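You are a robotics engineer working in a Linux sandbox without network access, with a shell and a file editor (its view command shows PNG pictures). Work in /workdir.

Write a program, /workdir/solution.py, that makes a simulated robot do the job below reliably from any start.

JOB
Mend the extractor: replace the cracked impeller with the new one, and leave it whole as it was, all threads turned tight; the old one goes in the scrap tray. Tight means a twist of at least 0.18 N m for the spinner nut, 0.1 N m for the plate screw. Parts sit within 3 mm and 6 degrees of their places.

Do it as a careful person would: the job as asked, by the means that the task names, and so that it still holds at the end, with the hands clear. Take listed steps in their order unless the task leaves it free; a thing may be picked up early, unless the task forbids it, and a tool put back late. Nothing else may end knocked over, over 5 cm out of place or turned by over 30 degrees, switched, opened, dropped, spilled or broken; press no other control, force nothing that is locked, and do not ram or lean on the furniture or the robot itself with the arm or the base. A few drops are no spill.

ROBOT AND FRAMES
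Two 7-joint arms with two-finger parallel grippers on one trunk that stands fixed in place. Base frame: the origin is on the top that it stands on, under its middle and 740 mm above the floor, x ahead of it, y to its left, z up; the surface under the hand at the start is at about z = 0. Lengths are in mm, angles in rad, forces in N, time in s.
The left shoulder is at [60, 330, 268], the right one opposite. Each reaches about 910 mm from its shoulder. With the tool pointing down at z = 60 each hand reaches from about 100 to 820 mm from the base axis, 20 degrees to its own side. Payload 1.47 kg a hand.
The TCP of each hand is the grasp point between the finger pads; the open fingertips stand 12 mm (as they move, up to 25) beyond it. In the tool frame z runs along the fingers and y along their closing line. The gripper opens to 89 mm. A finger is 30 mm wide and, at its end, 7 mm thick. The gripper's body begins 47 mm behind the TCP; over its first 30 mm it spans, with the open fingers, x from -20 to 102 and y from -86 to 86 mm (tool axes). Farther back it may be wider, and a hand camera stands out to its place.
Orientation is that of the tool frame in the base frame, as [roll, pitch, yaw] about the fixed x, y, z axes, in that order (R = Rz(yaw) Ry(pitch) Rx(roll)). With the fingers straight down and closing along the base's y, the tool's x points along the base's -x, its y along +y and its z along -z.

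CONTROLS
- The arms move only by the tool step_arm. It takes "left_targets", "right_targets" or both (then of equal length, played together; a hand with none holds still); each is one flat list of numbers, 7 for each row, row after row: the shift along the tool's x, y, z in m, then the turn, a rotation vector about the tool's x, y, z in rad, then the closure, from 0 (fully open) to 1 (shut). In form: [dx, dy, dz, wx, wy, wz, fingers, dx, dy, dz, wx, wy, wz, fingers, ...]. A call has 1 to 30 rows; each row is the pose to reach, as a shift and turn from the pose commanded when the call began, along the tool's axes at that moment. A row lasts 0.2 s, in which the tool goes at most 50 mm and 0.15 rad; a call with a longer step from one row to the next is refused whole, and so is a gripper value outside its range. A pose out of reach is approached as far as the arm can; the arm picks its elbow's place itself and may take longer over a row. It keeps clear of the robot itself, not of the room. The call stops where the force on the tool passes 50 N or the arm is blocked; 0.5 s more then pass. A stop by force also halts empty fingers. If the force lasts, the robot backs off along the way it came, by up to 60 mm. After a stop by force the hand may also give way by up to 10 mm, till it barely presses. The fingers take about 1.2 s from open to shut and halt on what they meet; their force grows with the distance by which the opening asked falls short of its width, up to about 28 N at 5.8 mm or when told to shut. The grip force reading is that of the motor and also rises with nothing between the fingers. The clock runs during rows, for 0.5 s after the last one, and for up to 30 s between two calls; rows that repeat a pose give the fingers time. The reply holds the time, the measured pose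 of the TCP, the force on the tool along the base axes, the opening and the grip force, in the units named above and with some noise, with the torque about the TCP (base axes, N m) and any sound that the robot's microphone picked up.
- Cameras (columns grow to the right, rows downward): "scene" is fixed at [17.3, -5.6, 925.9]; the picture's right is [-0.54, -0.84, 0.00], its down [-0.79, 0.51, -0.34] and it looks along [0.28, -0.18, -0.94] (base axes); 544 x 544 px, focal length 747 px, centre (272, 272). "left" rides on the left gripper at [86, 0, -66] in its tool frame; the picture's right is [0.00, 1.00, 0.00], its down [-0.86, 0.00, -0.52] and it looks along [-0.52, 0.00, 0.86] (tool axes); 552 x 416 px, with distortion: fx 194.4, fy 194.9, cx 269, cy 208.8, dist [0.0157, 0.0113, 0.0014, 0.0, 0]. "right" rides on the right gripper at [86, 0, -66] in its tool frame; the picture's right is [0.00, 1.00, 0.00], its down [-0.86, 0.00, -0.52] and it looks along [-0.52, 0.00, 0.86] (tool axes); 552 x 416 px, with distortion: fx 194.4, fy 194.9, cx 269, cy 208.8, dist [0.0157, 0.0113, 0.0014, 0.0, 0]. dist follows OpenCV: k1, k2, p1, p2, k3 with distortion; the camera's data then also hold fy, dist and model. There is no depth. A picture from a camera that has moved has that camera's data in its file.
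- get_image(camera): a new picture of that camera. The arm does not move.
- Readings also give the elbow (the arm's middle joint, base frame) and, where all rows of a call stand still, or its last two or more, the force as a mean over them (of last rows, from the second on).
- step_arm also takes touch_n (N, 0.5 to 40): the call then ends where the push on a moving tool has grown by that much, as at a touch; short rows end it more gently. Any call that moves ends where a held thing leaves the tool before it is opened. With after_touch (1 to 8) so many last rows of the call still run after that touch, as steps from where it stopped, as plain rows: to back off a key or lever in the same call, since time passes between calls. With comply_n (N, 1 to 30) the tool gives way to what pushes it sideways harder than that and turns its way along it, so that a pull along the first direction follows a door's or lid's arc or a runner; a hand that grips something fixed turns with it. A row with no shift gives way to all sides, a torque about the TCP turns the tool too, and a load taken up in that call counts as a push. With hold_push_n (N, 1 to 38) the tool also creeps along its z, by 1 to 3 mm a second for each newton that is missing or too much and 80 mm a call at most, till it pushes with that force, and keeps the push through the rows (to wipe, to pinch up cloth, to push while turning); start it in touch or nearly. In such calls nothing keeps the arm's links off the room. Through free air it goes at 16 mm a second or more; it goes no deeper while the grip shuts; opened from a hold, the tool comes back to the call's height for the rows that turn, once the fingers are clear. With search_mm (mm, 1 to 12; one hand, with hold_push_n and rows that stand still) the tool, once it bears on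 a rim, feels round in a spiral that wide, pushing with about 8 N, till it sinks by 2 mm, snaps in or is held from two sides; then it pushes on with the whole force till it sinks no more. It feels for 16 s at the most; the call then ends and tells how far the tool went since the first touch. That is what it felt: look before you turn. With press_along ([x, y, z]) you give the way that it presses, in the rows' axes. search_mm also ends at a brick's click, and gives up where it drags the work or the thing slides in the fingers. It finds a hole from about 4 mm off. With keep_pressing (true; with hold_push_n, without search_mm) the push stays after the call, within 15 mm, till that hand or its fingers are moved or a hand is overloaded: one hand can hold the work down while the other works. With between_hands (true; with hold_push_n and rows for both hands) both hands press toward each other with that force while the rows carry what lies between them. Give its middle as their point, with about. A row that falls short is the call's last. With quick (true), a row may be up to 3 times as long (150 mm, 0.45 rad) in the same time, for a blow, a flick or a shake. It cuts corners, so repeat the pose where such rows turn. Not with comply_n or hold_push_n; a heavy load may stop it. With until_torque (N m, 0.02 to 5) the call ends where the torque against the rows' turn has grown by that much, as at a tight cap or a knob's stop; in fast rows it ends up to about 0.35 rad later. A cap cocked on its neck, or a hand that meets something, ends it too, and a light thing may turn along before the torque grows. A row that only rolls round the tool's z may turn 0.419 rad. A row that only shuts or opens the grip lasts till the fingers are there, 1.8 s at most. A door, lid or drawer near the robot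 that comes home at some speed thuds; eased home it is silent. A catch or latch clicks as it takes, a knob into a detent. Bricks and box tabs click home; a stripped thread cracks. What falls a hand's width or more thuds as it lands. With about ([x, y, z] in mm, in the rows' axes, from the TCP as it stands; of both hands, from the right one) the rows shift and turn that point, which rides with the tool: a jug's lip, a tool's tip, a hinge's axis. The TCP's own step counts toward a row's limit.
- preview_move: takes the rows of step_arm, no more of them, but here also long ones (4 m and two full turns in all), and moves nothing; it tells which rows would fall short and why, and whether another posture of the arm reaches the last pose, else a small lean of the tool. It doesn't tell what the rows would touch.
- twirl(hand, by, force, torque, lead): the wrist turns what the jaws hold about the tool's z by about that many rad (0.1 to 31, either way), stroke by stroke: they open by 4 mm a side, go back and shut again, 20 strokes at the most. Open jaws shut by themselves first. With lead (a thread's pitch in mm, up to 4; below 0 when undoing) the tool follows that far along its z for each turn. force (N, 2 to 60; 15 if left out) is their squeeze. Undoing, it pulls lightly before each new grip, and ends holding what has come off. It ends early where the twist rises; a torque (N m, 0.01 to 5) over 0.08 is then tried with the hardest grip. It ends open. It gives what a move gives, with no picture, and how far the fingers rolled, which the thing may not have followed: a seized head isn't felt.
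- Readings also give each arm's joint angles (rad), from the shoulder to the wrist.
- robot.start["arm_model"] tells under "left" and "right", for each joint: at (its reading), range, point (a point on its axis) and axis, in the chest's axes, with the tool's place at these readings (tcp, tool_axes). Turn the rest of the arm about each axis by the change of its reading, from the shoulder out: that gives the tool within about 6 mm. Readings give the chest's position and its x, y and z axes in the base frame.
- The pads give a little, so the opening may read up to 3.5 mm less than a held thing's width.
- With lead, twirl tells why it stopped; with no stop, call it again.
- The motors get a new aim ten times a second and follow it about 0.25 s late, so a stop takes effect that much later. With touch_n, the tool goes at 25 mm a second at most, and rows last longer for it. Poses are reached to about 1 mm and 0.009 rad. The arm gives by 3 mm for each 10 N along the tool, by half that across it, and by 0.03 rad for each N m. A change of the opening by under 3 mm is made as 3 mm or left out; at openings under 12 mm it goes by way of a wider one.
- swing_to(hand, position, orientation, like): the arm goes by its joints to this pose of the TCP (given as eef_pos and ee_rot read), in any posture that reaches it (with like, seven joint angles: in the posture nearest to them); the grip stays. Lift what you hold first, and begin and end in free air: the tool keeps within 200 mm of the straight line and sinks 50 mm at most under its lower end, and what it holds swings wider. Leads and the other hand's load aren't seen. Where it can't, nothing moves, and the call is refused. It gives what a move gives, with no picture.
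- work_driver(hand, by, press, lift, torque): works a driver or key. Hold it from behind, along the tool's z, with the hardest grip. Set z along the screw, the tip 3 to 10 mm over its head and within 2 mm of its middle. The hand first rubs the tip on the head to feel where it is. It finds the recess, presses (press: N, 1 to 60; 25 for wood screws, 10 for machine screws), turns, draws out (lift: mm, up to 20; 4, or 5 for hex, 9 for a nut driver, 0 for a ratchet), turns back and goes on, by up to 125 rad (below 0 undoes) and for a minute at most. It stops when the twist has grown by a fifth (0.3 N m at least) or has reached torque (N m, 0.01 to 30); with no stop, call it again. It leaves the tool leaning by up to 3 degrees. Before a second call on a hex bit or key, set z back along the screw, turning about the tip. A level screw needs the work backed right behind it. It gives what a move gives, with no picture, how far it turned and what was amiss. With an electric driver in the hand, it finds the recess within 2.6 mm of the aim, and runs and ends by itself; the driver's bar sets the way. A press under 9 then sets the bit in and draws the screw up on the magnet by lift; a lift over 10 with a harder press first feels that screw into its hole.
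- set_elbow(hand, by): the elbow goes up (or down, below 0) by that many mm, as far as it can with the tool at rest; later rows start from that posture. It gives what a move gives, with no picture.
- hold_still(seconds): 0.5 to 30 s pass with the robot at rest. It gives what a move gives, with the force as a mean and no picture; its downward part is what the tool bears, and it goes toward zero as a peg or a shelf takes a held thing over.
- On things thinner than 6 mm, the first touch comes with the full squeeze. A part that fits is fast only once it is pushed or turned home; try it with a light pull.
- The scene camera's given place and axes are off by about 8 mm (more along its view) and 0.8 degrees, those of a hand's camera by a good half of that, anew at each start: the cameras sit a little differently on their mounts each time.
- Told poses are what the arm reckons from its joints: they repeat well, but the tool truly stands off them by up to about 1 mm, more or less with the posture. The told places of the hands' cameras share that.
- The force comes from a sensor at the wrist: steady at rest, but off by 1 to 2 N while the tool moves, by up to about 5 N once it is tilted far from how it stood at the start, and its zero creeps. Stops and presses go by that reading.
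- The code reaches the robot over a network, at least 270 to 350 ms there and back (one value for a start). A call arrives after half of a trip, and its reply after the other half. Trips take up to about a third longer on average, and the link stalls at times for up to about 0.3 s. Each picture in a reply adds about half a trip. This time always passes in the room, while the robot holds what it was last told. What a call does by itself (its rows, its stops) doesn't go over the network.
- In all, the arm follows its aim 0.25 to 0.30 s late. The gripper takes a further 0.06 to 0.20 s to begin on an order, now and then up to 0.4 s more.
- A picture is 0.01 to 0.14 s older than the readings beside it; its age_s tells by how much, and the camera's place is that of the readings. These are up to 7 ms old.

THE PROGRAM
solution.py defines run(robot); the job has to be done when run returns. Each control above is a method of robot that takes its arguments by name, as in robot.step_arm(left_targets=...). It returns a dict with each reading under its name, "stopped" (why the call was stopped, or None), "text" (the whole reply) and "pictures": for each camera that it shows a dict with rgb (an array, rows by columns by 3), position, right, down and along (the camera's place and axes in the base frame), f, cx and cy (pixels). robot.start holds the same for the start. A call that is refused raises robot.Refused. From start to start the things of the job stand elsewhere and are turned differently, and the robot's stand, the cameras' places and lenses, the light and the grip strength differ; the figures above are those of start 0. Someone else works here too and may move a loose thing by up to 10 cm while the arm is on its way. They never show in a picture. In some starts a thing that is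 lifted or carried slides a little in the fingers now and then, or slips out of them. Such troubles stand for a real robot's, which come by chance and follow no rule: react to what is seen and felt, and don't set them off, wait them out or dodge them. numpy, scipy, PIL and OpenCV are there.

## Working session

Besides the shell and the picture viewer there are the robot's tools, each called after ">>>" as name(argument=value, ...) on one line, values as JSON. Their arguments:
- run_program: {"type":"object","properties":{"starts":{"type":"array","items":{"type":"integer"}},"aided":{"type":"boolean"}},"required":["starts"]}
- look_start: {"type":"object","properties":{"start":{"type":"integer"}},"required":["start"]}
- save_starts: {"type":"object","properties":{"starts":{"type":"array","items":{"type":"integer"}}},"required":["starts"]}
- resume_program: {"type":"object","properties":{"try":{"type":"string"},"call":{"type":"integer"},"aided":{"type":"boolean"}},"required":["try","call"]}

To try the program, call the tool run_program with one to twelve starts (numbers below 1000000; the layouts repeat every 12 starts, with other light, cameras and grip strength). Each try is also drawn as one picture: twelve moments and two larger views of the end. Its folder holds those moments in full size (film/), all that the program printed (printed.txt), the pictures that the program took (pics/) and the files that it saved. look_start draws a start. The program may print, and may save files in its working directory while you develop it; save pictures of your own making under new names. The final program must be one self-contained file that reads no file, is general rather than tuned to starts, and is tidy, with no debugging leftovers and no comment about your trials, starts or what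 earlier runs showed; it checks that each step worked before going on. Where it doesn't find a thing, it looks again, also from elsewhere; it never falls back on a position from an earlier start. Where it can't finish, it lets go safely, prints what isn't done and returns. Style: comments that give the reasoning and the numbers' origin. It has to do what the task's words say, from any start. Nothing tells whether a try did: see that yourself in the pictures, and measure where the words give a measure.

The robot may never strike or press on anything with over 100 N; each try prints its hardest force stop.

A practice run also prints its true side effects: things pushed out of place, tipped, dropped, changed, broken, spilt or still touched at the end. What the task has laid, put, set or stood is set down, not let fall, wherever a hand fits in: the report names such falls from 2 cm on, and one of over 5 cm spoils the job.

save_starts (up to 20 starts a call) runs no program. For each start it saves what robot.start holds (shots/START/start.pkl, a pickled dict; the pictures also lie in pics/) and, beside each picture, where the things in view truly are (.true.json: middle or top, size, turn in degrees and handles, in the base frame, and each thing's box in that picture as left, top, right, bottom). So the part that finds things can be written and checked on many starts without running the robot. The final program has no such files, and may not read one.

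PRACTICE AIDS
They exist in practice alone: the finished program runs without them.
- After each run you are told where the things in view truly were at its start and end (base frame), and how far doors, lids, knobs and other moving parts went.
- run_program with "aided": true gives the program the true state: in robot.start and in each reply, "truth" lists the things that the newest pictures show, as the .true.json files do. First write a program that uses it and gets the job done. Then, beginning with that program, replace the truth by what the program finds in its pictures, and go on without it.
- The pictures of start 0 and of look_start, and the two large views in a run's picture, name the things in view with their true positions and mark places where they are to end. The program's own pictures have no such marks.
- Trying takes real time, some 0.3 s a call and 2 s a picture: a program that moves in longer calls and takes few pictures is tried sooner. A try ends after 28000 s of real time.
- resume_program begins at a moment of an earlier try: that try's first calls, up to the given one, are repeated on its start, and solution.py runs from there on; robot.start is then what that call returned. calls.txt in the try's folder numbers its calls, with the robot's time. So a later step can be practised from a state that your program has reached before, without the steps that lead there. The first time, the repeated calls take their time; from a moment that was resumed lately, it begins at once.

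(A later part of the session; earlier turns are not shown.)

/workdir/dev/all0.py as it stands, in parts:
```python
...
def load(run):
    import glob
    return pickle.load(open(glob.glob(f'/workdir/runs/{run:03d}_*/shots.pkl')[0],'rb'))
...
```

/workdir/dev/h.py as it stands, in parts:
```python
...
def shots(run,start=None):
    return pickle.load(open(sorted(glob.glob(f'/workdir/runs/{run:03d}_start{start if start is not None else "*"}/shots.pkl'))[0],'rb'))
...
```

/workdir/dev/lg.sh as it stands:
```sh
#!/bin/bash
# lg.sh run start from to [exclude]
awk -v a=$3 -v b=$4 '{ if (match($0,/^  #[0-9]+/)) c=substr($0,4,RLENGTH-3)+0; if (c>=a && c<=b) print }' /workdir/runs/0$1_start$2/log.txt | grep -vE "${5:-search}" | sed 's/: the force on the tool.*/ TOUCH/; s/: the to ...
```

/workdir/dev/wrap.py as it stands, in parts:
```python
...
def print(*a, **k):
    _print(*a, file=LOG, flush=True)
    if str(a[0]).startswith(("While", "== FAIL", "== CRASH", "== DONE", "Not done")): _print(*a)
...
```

```bash
cd /workdir; for s in 95; do echo "--- $s"; grep -E "^X " runs/041_start$s/log.txt | sed 's/\[//g; s/\]//g; s/\.0,/,/g; s/\.0 / /g' | cut -c3-110; done; python3 - <<'P'
import pickle
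for s in (85,95):
  S=pickle.load(open(f'runs/041_start{s}/shots.pkl','rb'))
  for k,p in list(enumerate(S))[-4:]:
      print(s,k,p['call'],p['who'][-2:], [(t['centre'],t['yaw'],t['tilt']) for t in p['truth'] if t['name'] in('plate screw','fan housing')])
P
tail -12 runs/041_start85/log.txt | cut -c1-170;  tail -7 runs/041_start95/log.txt | cut -c1-170
```

```text
--- 95
fresh            k0 hand -62 tip 67.8 fan 230, -186 -87 screw 217, -248, 51 rel 0 tilt 0
one out          k0 hand 118 tip 63.4 fan 230, -186 -87 screw 217, -248, 51 rel 110 tilt 0
tight True       k0 hand -10 tip 78 fan 231, -186 -87 screw 217, -248, 51 rel 349 tilt 0
free True        k0 hand 117 tip 77.4 fan 231, -186 -87 screw 217, -248, 57 rel 294 tilt 0
ccw ok 0.60      k0 hand 62 tip 62.9 fan 231, -186 -87 screw 217, -248, 57 rel 330 tilt 0
cw 0.2           k0 hand 51 tip 62.9 fan 231, -186 -87 screw 217, -248, 57 rel 319 tilt 0
ccw ok 0.80      k0 hand 97 tip 62.9 fan 231, -186 -87 screw 217, -247, 57 rel 4 tilt 0
cw 0.4           k0 hand -16 tip 62.8 fan 231, -186 -87 screw 217, -248, 57 rel 339 tilt 0
ccw ok 1.00      k0 hand 41 tip 62.7 fan 231, -186 -87 screw 217, -248, 57 rel 36 tilt 0
cw 0.8           k0 hand -5 tip 62.8 fan 231, -186 -87 screw 217, -248, 57 rel 351 tilt 0
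ccw ok 1.40      k0 hand 75 tip 62.7 fan 231, -186 -87 screw 217, -247, 57 rel 71 tilt 0
cw 1.5           k0 hand -11 tip 62.7 fan 231, -186 -87 screw 217, -248, 57 rel 346 tilt 0
ccw ok 2.10      k0 hand 110 tip 62.9 fan 231, -186 -87 screw 217, -247, 57 rel 106 tilt 0
no jam
fresh            k1 hand -81 tip 69.1 fan 231, -186 -87 screw 210, -126, 51 rel 1 tilt 0
one out          k1 hand 189 tip 62.6 fan 231, -186 -87 screw 210, -126, 52 rel 273 tilt 0
tight True       k1 hand 173 tip 77.9 fan 231, -186 -87 screw 210, -126, 51 rel 354 tilt 0
free True        k1 hand 189 tip 76.9 fan 231, -185 -87 screw 210, -126, 57 rel 99 tilt 0
ccw ok 0.60      k1 hand 43 tip 63.1 fan 231, -185 -87 screw 210, -125, 57 rel 131 tilt 0
cw 0.2           k1 hand 32 tip 63.1 fan 231, -185 -87 screw 211, -125, 57 rel 120 tilt 0
ccw ok 0.80      k1 hand 78 tip 63.1 fan 231, -185 -87 screw 210, -125, 57 rel 166 tilt 0
cw 0.4           k1 hand 55 tip 63 fan 231, -185 -87 screw 210, -125, 57 rel 143 tilt 0
ccw JAM 0.26     k1 hand 70 tip 63.1 fan 234, -181 -84 screw 211, -122, 57 rel 152 tilt 0
cw3.2            k1 hand -24 tip 62.8 fan 234, -182 -84 screw 210, -123, 57 rel 151 tilt 0
CURE cw3.2 JAM 0.11 k1 hand -17 tip 62.7 fan 240, -183 -78 screw 211, -127, 57 rel 152 tilt 0
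cw2            k1 hand -42 tip 56.1 fan 240, -183 -78 screw 211, -127, 57 rel 105 tilt 0
CURE cw2 FREED 2.70 k1 hand 113 tip 55.9 fan 240, -183 -78 screw 211, -127, 57 rel 104 tilt 0
ccw ok 0.60      k1 hand 147 tip 55.9 fan 240, -183 -78 screw 211, -127, 57 rel 104 tilt 0
cw 0.2           k1 hand 136 tip 56 fan 240, -183 -78 screw 211, -127, 57 rel 104 tilt 0
ccw ok 0.80      k1 hand 182 tip 55.9 fan 240, -183 -78 screw 211, -127, 57 rel 104 tilt 0
cw 0.4           k1 hand 69 tip 55.8 fan 241, -186 -78 screw 211, -129, 57 rel 104 tilt 0
ccw ok 1.00      k1 hand 126 tip 55.9 fan 241, -186 -78 screw 211, -129, 57 rel 104 tilt 0
cw 0.8           k1 hand 80 tip 55.9 fan 241, -186 -78 screw 211, -129, 57 rel 104 tilt 0
ccw ok 1.40      k1 hand 161 tip 55.9 fan 241, -186 -78 screw 211, -129, 57 rel 104 tilt 0
cw 1.5           k1 hand -15 tip 56.1 fan 241, -186 -78 screw 211, -130, 57 rel 54 tilt 0
ccw ok 2.10      k1 hand 105 tip 55.9 fan 241, -186 -78 screw 211, -130, 57 rel 54 tilt 0
no jam
85 42 430 ['outlooks', 'look'] [([168.0, -135.0, 31.0], -19.0, 0), ([105.0, -131.0, 57.0], -11.0, 0)]
85 43 431 ['gauge_driver', 'check_load'] [([168.0, -135.0, 31.0], -19.0, 0), ([105.0, -131.0, 57.0], -11.0, 0)]
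85 44 435 ['stow_driver', 'gauge_driver'] [([168.0, -135.0, 31.0], -19.0, 0), ([105.0, -131.0, 57.0], -11.0, 0)]
85 45 448 ['outlooks', 'look'] [([168.0, -135.0, 31.0], -19.0, 0), ([105.0, -131.0, 57.0], -11.0, 0), ([220.0, -171.0, 57.0], 12.0, 0)]
95 41 443 ['outlooks', 'look'] [([241.0, -186.0, 31.0], -78.0, 0), ([211.0, -130.0, 57.0], -24.0, 0), ([236.0, -249.0, 57.0], 28.0, 0)]
95 42 444 ['gauge_driver', 'check_load'] [([241.0, -186.0, 31.0], -78.0, 0), ([211.0, -130.0, 57.0], -24.0, 0), ([236.0, -249.0, 57.0], 28.0, 0)]
95 43 448 ['stow_driver', 'gauge_driver'] [([241.0, -186.0, 31.0], -78.0, 0), ([211.0, -130.0, 57.0], -24.0, 0), ([236.0, -249.0, 57.0], 28.0, 0)]
95 44 463 ['outlooks', 'look'] [([241.0, -186.0, 31.0], -78.0, 0), ([211.0, -130.0, 57.0], -24.0, 0), ([236.0, -249.0, 57.0], 28.0, 0)]
      screws [([105.0, -131.0, 57.0], [48.0, 66.0], 0), ([220.0, -171.0, 57.0], [48.0, 66.0], 0)]
    search housing (162.2 -151.9 0.0 y72.2 l0.0,0.0) 0.55
    fit[45] housing x1 (161.1 -151.9 0.0 y340.9 l0.0,0.0) share 1.00 moved 5.0 err [-1.41 -0.87] dyaw -0.1 true z [0.0, 62.0] tilt 0
    fit[45] housing x1 (161.1 -151.9 0.0 y340.9 l0.0,0.0) share 1.00 moved 1.1 err [-1.41 -0.87] dyaw -0.1 true z [0.0, 62.0] tilt 0
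  #449 t846 l align n3  (159.8 -152.6 139.2 y25.7 l0.2,0.0) F[ 0.  -0.7 -0.6] Mz0.01 w88.8 J-12/148/119  
  #450 t847 l align n3  (160.9 -151.3 138.0 y26.2 l0.2,0.0) F[-0.2 -0.6  0.1] Mz0.00 w88.8 J-12/148/119  
  #451 t848 l align n3  (160.8 -151.7 138.2 y25.7 l0.2,0.0) F[-0.2 -0.7 -0.2] Mz0.01 w88.8 J-12/148/119  
  #452 t852 l fetch n14 t5 (161.2 -151.8 72.2 y25.7 l0.2,0.0) F[ 0.2 -0.4 -0.3] Mz0.01 w88.8 J-19/151/122  
  #453 t854 l grip n1  (161.2 -152.1 72.4 y25.7 l0.2,0.0) F[ 0.2 -0.7 -0.1] Mz0.01 w81.9 J-19/151/122  
  #454 t856 l lift n10 t7 (161.0 -152.1 81.9 y25.8 l-0.2,0.1) F[ 0.2 -0.7 -1.6] Mz0.01 w81.9 J-18/150/122 row 7 (left hand): the force on the tool changed by as much as w
While plate: the plate doesn't come free.
== FAILED plate
    fit[44] housing x1 (223.1 -189.6 0.0 y281.9 l0.0,0.0) share 1.00 moved 0.5 err [-1.24 -0.05] dyaw -0.1 true z [0.0, 62.0] tilt 0
  #464 t854 l align n4  (222.8 -189.7 137.6 y-33.2 l0.1,-0.1) F[-0.9 -0.1  0.1] Mz0.00 w88.8 J22/30/106  
  #465 t858 l fetch n14 t5 (222.8 -189.4 70.9 y-33.2 l0.0,-0.1) F[-0.6  0.2 -0.3] Mz0.00 w88.8 J28/27/109  
  #466 t860 l grip n1  (222.8 -189.8 71.5 y-33.2 l0.1,-0.1) F[-0.3 -0.2  0.1] Mz0.03 w82.0 J28/27/109  
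  #467 t862 l lift n10 t7 (222.5 -189.5 79.2 y-33.2 l0.0,0.2) F[-0.3  0.4 -1.9] Mz-0.01 w82.0 J27/27/109 row 6 (left hand): the force on the tool changed by as much as w 
While plate: the plate doesn't come free.
== FAILED plate
```

```bash
cd /workdir; dev/lg.sh 39 82 288 312 "search|travel" | head -50; echo; grep -E "^== |^While" runs/039_start72/log.txt; for s in 74 75 76 78 79 80; do grep -A14 "STEP 3" runs/039_start$s/log.txt | grep -E " (grip|lift) " | cut -c1-130; done
```

```text
screws [([119.0, -93.0, 57.0], [46.0, 68.0], 24), ([155.0, -212.0, 57.0], [48.0, 66.0], 0)]
fit[36] housing x1 (136.2 -156.2 0.0 y287.6 l0.0,0.0) share 0.96 moved 2.5 err [-0.61 -1.93] dyaw -0.4 true z [0.0, 62.0] tilt 0
fit[36] housing x1 (136.2 -156.2 0.0 y287.6 l0.0,0.0) share 0.96 moved 0.7 err [-0.61 -1.93] dyaw -0.4 true z [0.0, 62.0] tilt 0
#291 t662 l align n3 (135.2 -156.5 139.0 y62.3 l0.0,0.1) F[-0.2 0. 0. ] Mz0.00 w88.7 
#292 t663 l align n3 (135.9 -156.1 138.8 y62.8 l0.0,0.1) F[-0.4 0. 0.5] Mz0.00 w88.7 
#293 t667 l fetch n14 t5 (136.3 -156.0 71.9 y62.8 l0.1,0.1) F[-0.1 -0.2 0.4] Mz0.00 w88.7 
#294 t669 l grip n1 (136.1 -156.0 72.3 y62.8 l0.1,0.1) F[-0.6 0.1 0.8] Mz-0.01 w82.2 
#295 t671 l lift n10 t7 (136.7 -156.5 82.3 y62.8 l0.3,0.1) F[-0.2 -0.5 -0.8] Mz-0.03 w82.2 row 7 TOUCH
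While taking off the plate: the plate doesn't come free.
#296 t672 l free_hands n1 (136.5 -156.9 82.1 y62.8 l0.2,0.0) F[-0.5 -0.2 -0.2] Mz-0.02 w82.2 
#297 t674 r free_hands n1 (298.3 -327.7 389.9 y25.7 l-0.5,0.1) F[-0.4 -0.1 0. ] Mz0.00 w54.9 
#298 t676 l free_hands n6 t5 (136.4 -156.3 94.7 y62.8 l0.3,-0.0) F[ 0. 0. -0.7] Mz-0.01 w82.2 
#299 t679 l lift n10 t7 (136.2 -156.5 118.1 y62.8 l0.3,-0.0) F[ 0.1 -0.3 -1.1] Mz-0.01 w82.2 
#300 t680 l lift n1 (136.2 -156.4 119.8 y62.8 l0.3,-0.0) F[-0.3 -0.5 -1.2] Mz0.00 w82.2 
screws [([362.0, 309.0, 82.0], [72.0, 91.0], 5), ([241.0, 289.0, 73.0], [63.0, 82.0], 5)]
fit[37] plate x1 (300.9 297.2 77.4 y-170.1 l-6.4,-1.1) share 0.77 moved 3.0 err [-1.92 -0.9 ] dyaw 0.9 true z [68.0, 103.0] tilt 5
fit[37] plate x1 (294.5 303.2 78.0 y-170.5 l-0.2,-0.1) share 0.00 moved 0.0 err [-7.53 5.22] dyaw 0.5 true z [68.0, 103.0] tilt 5
fit[37] plate x1 (301.0 297.1 77.0 y-170.0 l-6.3,-1.2) share 0.75 moved 3.5 err [-1.8 -1.03] dyaw 1.0 true z [68.0, 103.0] tilt 5
#304 t688 l park n2 (301.3 302.8 71.7 y-36.3 l5.8,0.8) F[ 0. -0.5 -0.7] Mz-0.01 w82.2 
#305 t692 l lower n14 t3 (301.6 303.0 28.7 y-36.2 l6.1,1.1) F[ 0.1 -0.7 -0.2] Mz-0.01 w82.2 row 13 TOUCH
#306 t694 l park n5 (300.9 303.0 99.3 y-36.2 l6.1,1.1) F[-0.3 -0.8 -0.5] Mz-0.02 w82.2 
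screws [([439.0, 360.0, 75.0], [65.0, 84.0], 5), ([322.0, 322.0, 80.0], [70.0, 89.0], 5)]
fit[38] plate x1 (379.6 340.3 77.4 y-161.7 l-0.1,0.1) share 0.77 moved 0.5 err [-1.44 -0.73] dyaw 0.3 true z [70.0, 101.0] tilt 5
fit[38] plate x1 (379.5 340.4 77.8 y-161.7 l-0.3,0.2) share 0.75 moved 5.6 err [-1.58 -0.58] dyaw 0.3 true z [70.0, 101.0] tilt 5
fit[38] plate x1 (380.8 340.4 77.3 y-161.8 l-0.4,-0.1) share 0.31 moved 5.2 err [-0.26 -0.63] dyaw 0.2 true z [70.0, 101.0] tilt 5
#310 t698 l park n2 (380.1 342.8 71.2 y-27.2 l6.0,2.0) F[-0.1 -0.1 -1.1] Mz0.00 w82.2 
#311 t702 l lower n14 t3 (381.0 343.0 28.0 y-27.2 l5.7,1.8) F[-0.3 -0.6 0.2] Mz-0.02 w82.2 row 14 TOUCH
#312 t704 l park n5 (380.3 342.7 100.2 y-27.2 l6.1,2.0) F[-0.4 -0.5 -0.9] Mz0.00 w82.2 

== STEP 0 finding the things at call 0 cpu 0
== STEP 1 taking off the grille at call 46 cpu 15
== STEP 2 undoing the plate screws at call 71 cpu 18
== STEP 3 taking off the plate at call 219 cpu 20
== STEP 4 taking off the spinner nut at call 238 cpu 21
== STEP 5 putting the cracked impeller in the tray at call 308 cpu 22
== STEP 6 putting in the new impeller at call 329 cpu 22
== STEP 7 tightening the spinner nut at call 350 cpu 23
While tightening the spinner nut: the spinner nut doesn't go tight.
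While tightening the spinner nut: there is no room to turn the nut.
== STEP 8 putting on the plate at call 717 cpu 25
While putting on the plate: the plate doesn't go into its place.
While putting on the plate: the plate doesn't come free.
While freeing the hands: right hand: stopped in row 3 (right hand): the held thing left the tool; the commanded pose is now the measured one.
While putting on the plate: the fingers don't get hold of the plate.
While putting on the plate: right hand: stopped in row 1 (right hand): the held thing left the tool; the commanded pose is now the measured one.
== FAILED putting on the plate
  #253 t654 r grip n1  (175.0 -98.1 73.2 y58.3 l-0.4,-0.0) F[-0.2  0.3 -0.3] Mz0.01 w82.1 J-34/49/168  
  #254 t657 r lift n10 t7 (175.0 -98.2 97.1 y58.3 l-0.4,-0.0) F[-0.4  0.2 -1.5] Mz0.00 w82.1 J-40/45/166  
  #255 t658 r lift n1  (174.5 -98.1 106.6 y58.3 l-0.4,-0.0) F[-0.1  0.  -1.3] Mz0.01 w82.1 J-42/45/165  
  #279 t743 l grip n1  (165.7 -138.2 72.2 y-51.9 l-0.1,-0.1) F[0.1 0.3 0.4] Mz0.03 w82.1 J17/30/125  
  #280 t746 l lift n10 t7 (165.8 -137.5 95.9 y-51.9 l-0.1,-0.1) F[ 0.1  0.6 -1.1] Mz0.01 w82.1 J14/31/124  
  #281 t747 l lift n1  (165.8 -137.9 106.6 y-51.9 l0.2,-0.2) F[ 0.3  0.3 -0.9] Mz-0.01 w82.1 J13/32/123  
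  #219 t442 l grip n1  (256.1 -63.1 72.8 y-83.1 l-0.3,0.1) F[0.  0.2 1.1] Mz0.01 w81.9 J8/-6/134  
  #220 t445 l lift n10 t7 (255.1 -62.7 96.5 y-83.1 l-0.3,-0.0) F[-0.2  0.2 -0.8] Mz0.01 w81.9 J5/-6/134  
  #221 t446 l lift n1  (255.5 -63.0 107.1 y-83.1 l-0.3,0.1) F[-0.1  0.2 -0.6] Mz0.01 w81.9 J4/-6/133  
  #227 t497 r grip n1  (174.9 -45.5 73.1 y8.3 l0.3,0.0) F[-0.5  1.1  0.3] Mz-0.01 w82.1 J-22/56/159  
  #228 t500 r lift n10 t7 (174.7 -45.9 97.0 y8.3 l0.2,0.0) F[-1.   1.  -1.1] Mz-0.01 w82.1 J-28/52/158  
  #229 t501 r lift n1  (174.8 -45.9 106.7 y8.3 l0.3,0.0) F[-0.3  1.2 -1. ] Mz0.00 w82.1 J-30/50/157  
  #255 t535 l grip n1  (164.6 124.2 72.6 y-50.7 l-0.1,-0.1) F[ 0.   0.3 -0.5] Mz-0.02 w82.1 J-40/42/173  
  #256 t538 l lift n10 t7 (164.5 124.3 96.9 y-50.7 l-0.1,-0.1) F[ 0.   0.4 -1.5] Mz-0.03 w82.1 J-46/39/171  
  #257 t539 l lift n1  (164.0 124.1 106.5 y-50.7 l-0.1,-0.1) F[ 0.   0.6 -1.5] Mz-0.03 w82.1 J-48/38/171  
  #221 t468 r grip n1  (192.7 -136.5 72.6 y90.1 l0.1,0.1) F[-0.2 -0.7  1.1] Mz0.01 w82.1 J-32/15/174  
  #222 t471 r lift n10 t7 (193.1 -136.5 96.5 y90.1 l0.1,0.1) F[-0.3 -0.3 -1.1] Mz0.00 w82.1 J-38/14/172  
  #223 t472 r lift n1  (192.7 -136.8 106.8 y90.1 l0.1,0.1) F[ 0.  -0.3 -1.1] Mz0.02 w82.1 J-40/13/171  
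```

```bash
cd /workdir; dev/lg.sh 39 72 728 775 "search|travel|screws" | cut -c1-150 | head -75
```

```text
#728 t1340 l lift n10 t7 (422.2 339.8 45.1 y30.4 l0.1,0.1) F[-0.1 -0.3 -1. ] Mz0.00 w82.1 
#729 t1342 l lift n5 (422.5 339.3 97.8 y30.4 l0.1,0.1) F[-0.3 0.3 -1.2] Mz-0.01 w82.1 
fit[43] plate x1 (224.8 -165.8 76.1 y-96.4 l0.2,2.5) share 0.87 moved 2.2 err [-1.22 2.5 ] dyaw -0.4 true z [75.0, 90.0] tilt 0
fit[43] plate x1 (224.6 -165.8 76.8 y-96.4 l0.2,3.0) share 0.90 moved 4.4 err [-1.36 2.63] dyaw -0.4 true z [75.0, 90.0] tilt 0
fit[43] plate x1 (229.1 -170.1 75.9 y-95.7 l0.1,0.4) share 0.43 moved 2.4 err [ 3.1 -2.02] dyaw 0.3 true z [75.0, 90.0] tilt 0
#733 t1350 l align n3 (227.2 -170.8 82.0 y-51.3 l-0.2,-3.1) F[-0.1 -0.3 -1.6] Mz0.00 w82.1 
#734 t1351 l lower n4 t3 (227.2 -171.6 76.4 y-51.2 l-0.2,-2.9) F[-0.7 0.3 -0.9] Mz-0.02 w82.1 row 4 TOUCH
#735 t1356 l wiggle n18 h3 (227.1 -171.7 76.2 y-51.0 l0.1,-3.2) F[-1.3 0.3 2.5] Mz0.03 w82.1 
#736 t1357 l lower n3 t3 (226.8 -171.5 75.9 y-51.0 l0.0,-3.2) F[-0.1 -0.1 0. ] Mz0.00 w82.1 row 3 TOUCH
#737 t1362 l wiggle n18 h3 (227.3 -171.0 75.5 y-51.3 l-0.2,-2.8) F[-0.1 -1.3 2.2] Mz0.07 w82.1 
#738 t1363 l lower n3 t3 (227.2 -171.0 75.5 y-51.4 l-0.2,-2.9) F[-0.4 -0.2 0. ] Mz-0.02 w82.1 row 2 TOUCH
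#739 t1367 l wiggle n18 h3 (228.0 -171.8 75.4 y-51.5 l-0.2,-2.9) F[ 0.9 -2.8 1.8] Mz-0.17 w82.1 
#740 t1369 l lower n3 t3 (227.6 -170.9 75.4 y-51.5 l-0.2,-3.0) F[-0.3 -0.5 0.9] Mz-0.02 w82.1 row 2 TOUCH
#741 t1373 l wiggle n18 h3 (228.5 -171.2 75.2 y-51.3 l-0.2,-2.9) F[ 2.5 -1.2 1.9] Mz-0.13 w82.1 
#742 t1374 l lower n3 t3 (228.7 -170.4 75.2 y-51.3 l-0.2,-2.8) F[ 1.6 -1.2 -0.1] Mz-0.03 w82.1 row 2 TOUCH
While putting on the plate: the plate doesn't go into its place.
#743 t1376 l free_hands n1 (228.6 -170.4 75.6 y-51.3 l-0.3,-3.0) F[ 1.3 -0.6 -1.6] Mz0.01 w82.1 
#744 t1377 r free_hands n1 (300.1 -329.4 389.7 y25.9 l-0.2,0.1) F[-0.2 0.1 0.2] Mz0.01 w43.9 
#745 t1378 l free_hands n6 t5 (228.8 -170.7 78.2 y-51.3 l-0.2,-2.9) F[-0.2 0.5 -0.5] Mz-0.01 w82.1 row 4 TOUCH
#746 t1379 l free_hands n1 (228.2 -170.7 76.5 y-51.3 l-0.2,-2.9) F[-0.7 -0.2 -0.6] Mz-0.01 w82.1 
#747 t1381 l grip n1 (228.4 -170.8 76.6 y-51.3 l-0.2,-2.9) F[-0.3 -0.1 0.2] Mz-0.01 w88.8 
#748 t1383 l release n5 (228.3 -171.0 143.5 y-51.3 l-0.2,-2.9) F[-0.4 0. 0.5] Mz-0.01 w88.8 
fit[44] housing x1 (228.1 -170.5 0.0 y263.5 l0.0,0.0) share 1.00 moved 2.8 err [-1.02 -0.27] dyaw -0.5 true z [0.0, 62.0] tilt 0
fit[44] housing x1 (228.1 -170.5 0.0 y263.5 l0.0,0.0) share 1.00 moved 0.8 err [-1.02 -0.27] dyaw -0.5 true z [0.0, 62.0] tilt 0
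fit[45] housing x1 (228.3 -170.5 0.0 y263.6 l0.0,0.0) share 1.00 moved 0.3 err [-0.75 -0.25] dyaw -0.4 true z [0.0, 62.0] tilt 0
fit[45] housing x1 (228.3 -170.5 0.0 y263.6 l0.0,0.0) share 1.00 moved 0.3 err [-0.75 -0.24] dyaw -0.4 true z [0.0, 62.0] tilt 0
#757 t1396 r align n3 (228.6 -170.1 138.0 y38.7 l-0.1,-0.0) F[0. 0.3 0.5] Mz0.00 w88.3 
#758 t1400 r fetch n14 t5 (228.3 -170.0 72.3 y38.7 l-0.1,-0.0) F[0. 0.1 0.5] Mz0.00 w88.3 
#759 t1402 r grip n1 (228.2 -169.9 72.6 y38.7 l-0.1,-0.0) F[0. 0.4 0.6] Mz-0.01 w82.1 
#760 t1404 r lift n10 t7 (227.9 -170.1 81.8 y38.7 l-0.1,-0.0) F[ 0. 0.3 -0.6] Mz0.01 w82.1 row 7 TOUCH
While putting on the plate: the plate doesn't come free.
#761 t1405 l free_hands n1 (298.2 328.3 392.2 y-25.7 l-0.2,-0.1) F[-0.2 -0.3 -0.4] Mz0.00 w88.8 
#762 t1406 r free_hands n1 (227.7 -170.3 81.6 y38.7 l-0.1,-0.0) F[ 0. 0.3 -0.7] Mz0.01 w82.1 
#763 t1408 r free_hands n6 t5 (227.7 -170.2 87.5 y38.7 l-0.2,-0.2) F[-0.1 0.2 0.5] Mz0.00 w25.5 row 3 : the held thing left the tool; the commanded 
While freeing the hands: right hand: stopped in row 3 : the held thing left the tool; the commanded pose is now the measured one.
#764 t1409 l free_hands n1 (297.3 327.7 393.2 y-25.7 l-0.2,-0.1) F[-0.2 0.2 -0.1] Mz0.00 w88.8 
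#765 t1410 r free_hands n1 (227.7 -170.3 87.3 y38.8 l-0.2,0.0) F[0.1 0.2 0.4] Mz0.00 w0.0 
#766 t1413 r free_hands n9 (227.3 -170.5 173.3 y38.8 l-0.1,-0.0) F[0.1 0.2 0.4] Mz-0.01 w0.0 
#767 t1415 r grip n1 (227.4 -170.4 173.0 y38.8 l-0.1,-0.0) F[0.1 0.1 0.4] Mz-0.01 w88.8 
fit[46] plate x1 (224.8 -216.1 -3.1 y82.9 l-0.3,-1.8) share 0.57 moved 6.7 err [ -2.27 -43.38] dyaw -0.1 true z [52.0, 67.0] tilt 0
fit[46] plate x1 (226.5 -173.5 49.7 y82.8 l-0.2,0.2) share 0.94 moved 2.7 err [-0.5 -0.44] dyaw -0.2 true z [52.0, 67.0] tilt 0
fit[46] plate x1 (226.5 -168.4 58.7 y82.8 l0.9,-1.3) share 0.99 moved 4.0 err [-0.4 4.41] dyaw -0.2 true z [52.0, 67.0] tilt 0
fit[47] housing x1 (226.4 -172.3 0.0 y262.7 l0.0,0.0) share 1.00 moved 2.6 err [-0.69 -0.35] dyaw -0.3 true z [0.0, 62.0] tilt 0
fit[47] housing x1 (226.4 -172.3 0.0 y262.7 l0.0,0.0) share 1.00 moved 0.9 err [-0.69 -0.35] dyaw -0.3 true z [0.0, 62.0] tilt 0
fit[48] plate x1 (226.6 -168.0 58.7 y-97.1 l0.9,-1.3) share 0.86 moved 0.4 err [-0.28 4.78] dyaw -0.1 true z [52.0, 67.0] tilt 0
fit[48] plate x1 (226.4 -168.0 58.7 y-97.2 l0.0,0.0) share 0.75 moved 0.4 err [-0.57 4.96] dyaw -0.2 true z [52.0, 67.0] tilt 0
```

```bash
cd /workdir; grep -H "left the tool" runs/03[3-9]*/log.txt runs/041*/log.txt | grep "#" | cut -c1-150; grep -A16 "STEP 2" runs/039_start77/log.txt | grep -v search | cut -c1-160
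```

```text
runs/035_start48/log.txt:  #387 t777 l lift n10 t7 (221.5 -170.6 86.4 y-57.0 l-0.2,0.1) F[1.3 0.5 0.3] Mz0.00 w13.6 row 6 (left hand): the held thing 
runs/039_start72/log.txt:  #763 t1408 r free_hands n6 t5 (227.7 -170.2 87.5 y38.7 l-0.2,-0.2) F[-0.1  0.2  0.5] Mz0.00 w25.5 J-36/-2/174 row 3 (right 
runs/039_start72/log.txt:  #822 t1502 r grip n1  (289.1 -236.3 78.0 y37.1 l0.5,0.2) F[ 0.2 -0.7  0.3] Mz0.04 w28.1 J-29/-12/171 row 1 (right hand): th
runs/039_start75/log.txt:  #1217 t2553 r lift n10 t7 (400.3 79.6 66.9 y78.6 l-0.1,0.3) F[-0.4  0.7 -0.2] Mz0.01 w23.7 J25/17/112 row 10 (right hand): 
== STEP 2 undoing the plate screws at call 73 cpu 18
  #75 t136 l travel n10  (300.2 330.3 390.2 y-25.7 l0.0,0.0) F[ 0.  -0.2  0.5] Mz0.00 w62.4 J-43/0/126  
  #77 t138 r travel n8  (195.0 -428.2 249.2 y4.0 l0.0,-0.3) F[ 0.1 -0.4  0.3] Mz0.02 w54.5 J-69/-9/159  
      screws [([194.0, -107.0, 51.0], [42.0, 60.0], 0)]
    fit[16] stand x1 (170.5 -465.0 0.0 y-86.2 l0.0,0.0) share 0.77 moved 0.9 err [-1.52  1.96] dyaw -2.2 true z [0.0, 85.0] tilt 0
    fit[16] stand x1 (170.5 -465.0 0.0 y-86.2 l0.0,0.0) share 0.77 moved 3.1 err [-1.51  1.95] dyaw -2.2 true z [0.0, 85.0] tilt 0
  #79 t140 r align n3  (195.5 -429.9 249.5 y4.0 l0.0,-0.3) F[-0.4 -0.6  0.1] Mz0.01 w54.5 J-68/-9/158  
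  #80 t144 r fetch n14 t5 (195.3 -430.0 183.7 y3.5 l-0.2,0.0) F[-0.6 -0.4  0.3] Mz0.01 w54.5 J-72/-11/170  
  #81 t146 r grip n1  (195.4 -429.9 183.5 y3.6 l-0.2,0.0) F[-0.6 -0.5  0.3] Mz0.01 w29.7 J-72/-11/170  
  #82 t149 r lift n10 t7 (195.4 -430.1 208.3 y3.6 l-0.2,0.0) F[-0.5 -0.5 -0.9] Mz0.00 w29.0 J-71/-10/166  
  #83 t151 r lift n6  (195.4 -429.9 271.0 y3.6 l-0.2,0.0) F[-0.2 -0.4 -1.1] Mz0.01 w29.0 J-67/-8/155  
  #85 t156 r travel n19  (193.5 -108.2 249.8 y-76.0 l0.1,-0.2) F[-0.4 -0.2 -0.3] Mz0.01 w30.0 J-89/44/143  
      screws [([228.0, 51.0, 51.0], [42.0, 60.0], 0), ([210.0, -70.0, 51.0], [42.0, 60.0], 0)]
    fit[17] housing x1 (212.1 -50.6 0.0 y261.7 l0.0,0.0) share 0.37 moved 2.3 err [ -7.05 -40.92] dyaw -0.3 true z [0.0, 62.0] tilt 0
    fit[17] housing x1 (218.3 -8.6 0.0 y261.5 l0.0,0.0) share 1.00 moved 1.4 err [-0.86  1.04] dyaw -0.5 true z [0.0, 62.0] tilt 0
```

```bash
cd /workdir; cat dev/h.py; sed -n 100,284p src/d_room.py
```

```text
import sys,glob,pickle,json,time
import numpy as np, cv2
np.set_printoptions(precision=2, suppress=True, linewidth=220)
def shots(run,start=None):
    return pickle.load(open(sorted(glob.glob(f'/workdir/runs/{run:03d}_start{start if start is not None else "*"}/shots.pkl'))[0],'rb'))
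def save(fn,ims,cols):
    ims=[np.dstack([i]*3) if i.ndim==2 else i for i in ims]
    h=max(i.shape[0] for i in ims);w=max(i.shape[1] for i in ims)
    W=np.zeros((h*((len(ims)+cols-1)//cols),w*cols,3),np.uint8)
    for k,i in enumerate(ims): W[h*(k//cols):h*(k//cols)+i.shape[0],w*(k%cols):w*(k%cols)+i.shape[1]]=np.clip(i,0,255)
    cv2.imwrite(fn,W[...,::-1])
def truth(S,name):
    for P in S:
        for t in P.get('truth') or []:
            if t['name']==name and 'centre' in t: return np.r_[t['centre'],t['yaw']]
def src(*names):
    for n in names: exec(compile(open(glob.glob(f'/workdir/src/{n}*.py')[0]).read(),n,'exec'),globals())
def view(P,mount=None):
    o=np.array(P['position']);C=np.array([P['right'],P['down'],P['along']]).T
    a=np.arctan2(.52,.854); M=np.array([[0,1,0],[-np.cos(a),0,-np.sin(a)],[-np.sin(a),0,np.cos(a)]]).T
    tool=P['pose'] if 'pose' in P else pose_of(P['p'],P['R']@FLIP,0)
    return View(P,tool,P['w'],np.zeros(6) if mount is None else mount)
def draw(v,part,p,scale=2,box=None):
    im=cv2.resize(v.rgb.astype(np.uint8),None,fx=scale,fy=scale,interpolation=cv2.INTER_CUBIC)
    im[cv2.resize(v.clear,None,fx=scale,fy=scale)==0,2]=255
    eye=(v.camera()[0]-p[:3])@frame(p); allp=[]
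    for e in part.edges:
        pts=e.points
        if e.foot is not None: pts=np.where((np.sum((eye-pts)*e.normals,1)>0)[:,None],e.foot,pts)
        uv=(v.project(place(p,pts))+.5)*scale-.5; allp.append(uv)
        for q in uv: cv2.circle(im,(int(q[0]*8),int(q[1]*8)),10,(255,0,255),-1,cv2.LINE_AA,3)
    if box:
        c=np.vstack(allp).mean(0); im=cv2.getRectSubPix(im,(box,box),(float(c[0]),float(c[1])))
    return im
def fake(tool,w=89,rgb=None):
    a=np.arctan2(.52,.854); M=np.array([[0,1,0],[-np.cos(a),0,-np.sin(a)],[-np.sin(a),0,np.cos(a)]]).T
    R=frame(tool)@FLIP; C=R@M
    P=dict(rgb=np.zeros((416,552,3),np.uint8) if rgb is None else rgb,position=tool[:3]+R@[86.4,0,-66.6],right=C[:,0],down=C[:,1],along=C[:,2],f=194.4,fy=194.9,cx=269,cy=208.8,dist=[0.0157,0.0113,0.0014,0,0])
    return View(P,tool,w,np.zeros(6))
def unproject(v,uv):
    K=np.array([[v.focal[0],0,v.centre[0]],[0,v.focal[1],v.centre[1]],[0,0,1]]); o,C=v.camera()
    xy=cv2.undistortPoints(np.array(uv,float).reshape(-1,1,2),K,v.dist).reshape(-1,2); d=np.c_[xy,np.ones(len(xy))]@C.T
    return o,d
def onplane(v,uv,p,axis,val):
    o,d=unproject(v,uv); F=frame(p); o=(o-p[:3])@F; d=d@F
    return o+d*((val-o[axis])/d[:,axis])[:,None]
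def flat(v,p,z,half,cell):
    G=grid((0,0),half,cell,z); return v.sample(v.rgb,v.project(place(p,G)))[::-1]
class Stub:
    class Refused(Exception): pass
    def __init__(s): s.start=pickle.load(open(sorted(glob.glob('/workdir/shots/*/start.pkl'))[0],'rb'))
def offjob(run,start,k='end'):
    job=Job(Stub()); S=pickle.loads(pickle.load(open(f'/workdir/runs/{run:03d}_start{start}/snaps.pkl','rb'))[k][1])
    for p in job.room.parts: p.pose=S['parts'].get(p.name)
    for a in job.arms:
        d=S['arms'][a.name]; a.mount[:]=d['mount']; a.aim=a.rest.copy(); a.opening=89
    job.room.easel,job.room.table,w=S['room']
    job.room.walls=w if len(w)==3 else (*w,max(MAP[job.room.table][:,0].max(),595 if start%12==4 else 0))
    if run<=35:
        e,w=job.room.easel,job.room.walls; job.room.easel=None; job.room.walls=(-1e9,1e9,1e9); x,y,_=MAP[job.room.table].T
        job.room.table|=(job.room.distance(MAP)<20)&np.all((MAP>=[x.min(),y.min(),0])&(MAP<=[x.max(),y.max(),0]),-1); job.room.easel,job.room.walls=e,w
    vars(job).update(S['job']); return job

    return max((at + [0, 0, 0, k * QUARTER, 0, 0] for k in range(4)), key=contrast)


def hand_balls(width):
    """Balls (x, y, height over the TCP, radius) that fill the hand, its camera and the wrist."""
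    side, tip = width / 2, 15 - finger_reach(width)
    return np.array([(0, s * y, z, r) for s in (-1, 1) for y, z, r in
                     ((side, tip, 15), (side + 8, 22, 16), (side + 22, 47, 22), (34, 85, 32))]
                    + [(0, 0, 78, 42), (0, 0, 125, 48), (0, 0, 175, 48), (0, 0, 235, 52),
                       (86, 0, 70, 22), (60, 0, 108, 18)], float)


def arm_balls(arm, poses, width):
    """Centres (pose, ball, xyz) and radii of balls on the hand and the forearm, and the arm's slack.

    The slack is how far each pose lies inside the arm's range, in mm or the like. The wrist
    stands 247 over the TCP and 76 toward the shoulder; upper arm and forearm are 298 and 351
    long. With the wrist under 150 from the shoulder the elbow is at its stop, and the arm then
    swings it out sideways, where these balls no longer tell where it is.
    """
    axes, hand = frame(poses), hand_balls(width)
    up = axes[..., 2]
    wrist = poses[:, :3] + 247 * up
    out = (wrist - arm.shoulder) * [1, 1, 0]
    radius = np.linalg.norm(out, axis=1)
    out /= radius[:, None] + 1e-9
    azimuth = np.arctan2(out[:, 1], out[:, 0])
    wrist -= 76 * (out - np.sum(out * up, 1, keepdims=True) * up)
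    offset = wrist - arm.shoulder
    span = np.linalg.norm(offset, axis=1)
    rise = (np.arctan2(offset[:, 2], np.sum(offset * out, 1))
            + np.arccos(np.clip((298 ** 2 + span ** 2 - 351 ** 2) / (2 * 298 * span), -1, 1)))
    elbow = arm.shoulder + 298 * (np.cos(rise)[:, None] * out + np.sin(rise)[:, None] * [0, 0, 1])
    forearm = wrist[:, None] + np.linspace(0, 1, 5)[:, None] * (elbow - wrist)[:, None]
    centres = np.concatenate([poses[:, None, :3] + hand[:, :3] @ axes.transpose(0, 2, 1), forearm], 1)
    twist = np.abs(poses[:, 3] - azimuth)
    slack = np.min([640 - span, 2 * (span - 150), 600 * (2.66 - rise), 100 * (3.3 - twist), 100 * (2.7 - np.abs(azimuth))], 0)
    return centres, np.r_[hand[:, 3], np.full(5, 58.0)], slack


def rod_distance(points, a, b):
    a, along = np.array(a, float), np.subtract(b, a)
    t = np.clip((points - a) @ along / (along @ along), 0, 1)
    return np.linalg.norm(points - a - t[..., None] * along, axis=-1)


def base_distance(points, arm):
    return rod_distance(points, arm.shoulder * [1, 1, 0], arm.shoulder + [0, 0, 20]) - 66


class Room:
    """Everything that a hand or its load must keep clear of."""

    def __init__(self, arms, parts):
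        self.arms, self.parts = arms, parts
        self.easel = self.table = None
        self.walls = (-np.inf, np.inf, np.inf)
        self.known_free = max(arm.aim[0] for arm in arms) + 50  # no wall stands where a hand started

    def survey(self, views):
        """Maps the table's top and the easel, once the parts are known."""
        self.easel, self.walls = None, (-np.inf, np.inf, np.inf)
        self.table, seen = table_map(views)
        hidden = self.distance(MAP) < 20
        easel, score = find_easel(self.table, seen & ~hidden)
        self.easel = easel if score > 0.72 else None
        x, y, _ = MAP[self.table].T
        self.walls = y.min(), y.max(), max(x.max(), self.known_free)  # one may stand at each edge
        self.table |= hidden & np.all((MAP >= [x.min(), y.min(), 0]) & (MAP <= [x.max(), y.max(), 0]), -1)

    def table_room(self, points):
        """How far the points lie inside the bare table."""
        cells = np.round((points[..., 1::-1] - MAP[0, 0, 1::-1]) / 5)
        room = 5 * ndimage.distance_transform_edt(np.pad(self.table, 1))
        return ndimage.map_coordinates(room, np.moveaxis(cells + 1, -1, 0), order=0)

    def distance(self, points, near=None, bases=True):
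        """From points to the nearest fixture or part, but for held parts and those stacked at near."""
        right, left, ahead = self.walls
        gaps = [points[..., 1] - right, left - points[..., 1], ahead - points[..., 0]]
        boxes = [(pose((0, 0), 0, 0), (-22, 0, 84, 45, 112))]  # the foot and plate of the robot's mast
        for part in self.parts:
            at, held = part.at, any(arm.load is part for arm in self.arms)
            if at is not None and not held and (near is None or cdist([at[:2]], np.atleast_2d(near)[:, :2]).min() > 30):
                boxes += [(at, box) for box in part.boxes]
        for at, (x, y, half_x, half_y, top) in boxes:
            flat = points[..., :2] - at[:2]
            out = np.stack([np.abs(flat @ heading(at[3]) - x) - half_x,
                            np.abs(flat @ heading(at[3] + QUARTER) - y) - half_y, points[..., 2] - at[2] - top])
            gaps.append(np.linalg.norm(np.maximum(out, 0), axis=0) + np.minimum(out.max(0), 0))
        if self.easel is not None:
            half, depth, height = EASEL
            flat = points[..., :2] - self.easel[:2]
            back, aside = flat @ heading(self.easel[3]), flat @ heading(self.easel[3] + QUARTER)
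            over = (points[..., 2] * depth - back * height) / np.hypot(depth, height)
            gaps.append(np.max([np.abs(aside) - half, over, -back, points[..., 2] - height], 0) - 5)
        gaps.append(rod_distance(points, (0, 0, 100), (-150, 0, 800)) - 24)  # the mast's pole
        gaps += [base_distance(points, arm) for arm in self.arms if bases]
        return np.min(gaps, 0)

    def clearance(self, arm, poses, width, near=None, other=None, with_load=False):
        """How much room the arm has in each pose, with the other hand at rest or at (pose, width)."""
        poses = np.atleast_2d(poses)
        centres, radii, slack = arm_balls(arm, poses, width)
        if with_load and arm.load is not None:
            outline = place(arm.held, arm.load.outline)
            centres = np.concatenate([poses[:, None, :3] + outline @ frame(poses).transpose(0, 2, 1), centres], 1)
            radii = np.r_[np.zeros(len(outline)), radii]
        other_pose, other_width = other or (arm.other.rest, OPEN)
        theirs, sizes, _ = arm_balls(arm.other, other_pose[None], other_width)
        # Its upper arm starts from a link that stands out toward the robot's middle.
        link = arm.other.shoulder + [*(80 * heading(arm.other.azimuth(other_pose) - arm.other.side * QUARTER)), 5]
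        theirs = np.vstack([theirs[0], np.linspace(link, theirs[0, -1], 4)])
        between = cdist(centres.reshape(-1, 3), theirs) - np.r_[sizes, np.full(4, 60)]
        own = base_distance(centres, arm)
        own[:, -5:] = np.inf  # the forearm folds over its own base as far as the elbow's stop lets it
        gaps = np.min([self.distance(centres, near, bases=False), own, base_distance(centres, arm.other),
                       between.min(1).reshape(own.shape)], 0) - radii
        return np.minimum(gaps.min(1), slack)

    def routes(self, arm, start, goal, width, other):
        """Clear ways past the other hand at (pose, width) as lists of corners, the quickest first; low ones for a load."""
        def room(poses):
            return self.clearance(arm, poses, width, other=other, with_load=True).min()

        margin = min(12.0, room([start, goal]) - 1)
        low, top = sorted([start[2], goal[2]])
        levels = [top] + [z for z in np.arange(100, 420, 40.0) if z > low and abs(z - top) > 10]
        ways = [[start, goal], [start, at_height(start, goal[2]), goal], [start, at_height(goal, start[2]), goal]]
        widest = max(abs(start[1]), abs(goal[1]), 330)
        for z in levels:
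            ends = at_height(start, z), at_height(goal, z)
            ways.append([start, *ends, goal])
            for x in (150, 230, 310, 390):
                for y in np.arange(-480.0, 481, 80):
                    if abs(y) <= widest:
                        for yaw in ((start[3] + goal[3]) / 2, arm.azimuth((x, y))):
                            ways.append([start, ends[0], pose((x, y), z, yaw), ends[1], goal])

        def cost(way):
            steps = np.diff(way, axis=0)
            rows = np.maximum(np.linalg.norm(steps[:, :3], axis=1) / 40, np.linalg.norm(steps[:, 3:], axis=1) / 0.14)
            return np.sum(rows + 1.5 * (rows > 0)) + (way[1][2] / 15 if arm.load is not None and len(way) > 3 else 0)

        for way in sorted(ways, key=cost):
            if room(way) >= margin and room(polyline(way, 15, 0.15)) >= margin:
                yield way

    def free_spots(self, arm, part, near, turn):
        """Poses for the part on bare table, within the arm's easy reach, nearest to near first.

        turn is the part's yaw in the hand, which faces away from its shoulder, more or less.
        """
        spots = MAP[::4, ::4].reshape(-1, 3)
        reach = arm.radius(spots.T)
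        spots = spots[(reach > 220) & (reach < 620) & (spots[:, 0] > 80) & (self.table_room(spots) > 50)]
        poses = np.array([pose(spot, 0, arm.azimuth(spot) + turn + aside) for spot in spots for aside in (0, 0.5, -0.5)])
        poses = poses.reshape(-1, 6)
        cover = np.vstack([part.outline, part.outline / 2, [(0, 0, 0)]])
        cover = poses[:, None, :3] + cover @ frame(poses).transpose(0, 2, 1)
        room = np.minimum(self.table_room(cover), self.distance(cover)).min(1, initial=40)
        cost = np.linalg.norm(poses[:, :2] - near[:2], axis=1) - 6 * room
        for at in poses[np.argsort(cost + 1e4 * (room < 18), kind="stable")][:np.sum(room >= 18)]:
            tool = pose(at, part.grip_height, at[3] - turn)
            if self.clearance(arm, [tool, tool + [0, 0, 90, 0, 0, 0]], OPEN).min() > 20:
                yield at

    def slides(self, housing, margin):
        """Ways along which the fan can be slid, as lists of shifts from where it is, the shortest first."""
        start, shifts = housing.pose, grid((0, 0), 200, 10, 0)
        outline = place(start, np.vstack([housing.outline, square(SPOUT[2:4], 0, 3)[0] + [*SPOUT[:2], 0]]))
        points = shifts[:, :, None] + outline
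        room, first = self.distance(points, start).min(-1), (len(shifts) // 2,) * 2
        free = (room >= min(room[first] - 1, margin)) & (self.table_room(points) > 0).all(-1)
        ways = [[first]]
        for way in ways:
            yield [pose(shifts[cell], 0, 0) for cell in way]
            for step in ((0, 1), (1, 0), (0, -1), (-1, 0), (1, 1), (-1, 1), (1, -1), (-1, -1)):
                cell = tuple(np.clip(np.add(way[-1], step), 0, len(shifts) - 1))
                if free[cell] and cell != first:
                    free[cell] = False
                    ways.append([*way, cell])
```

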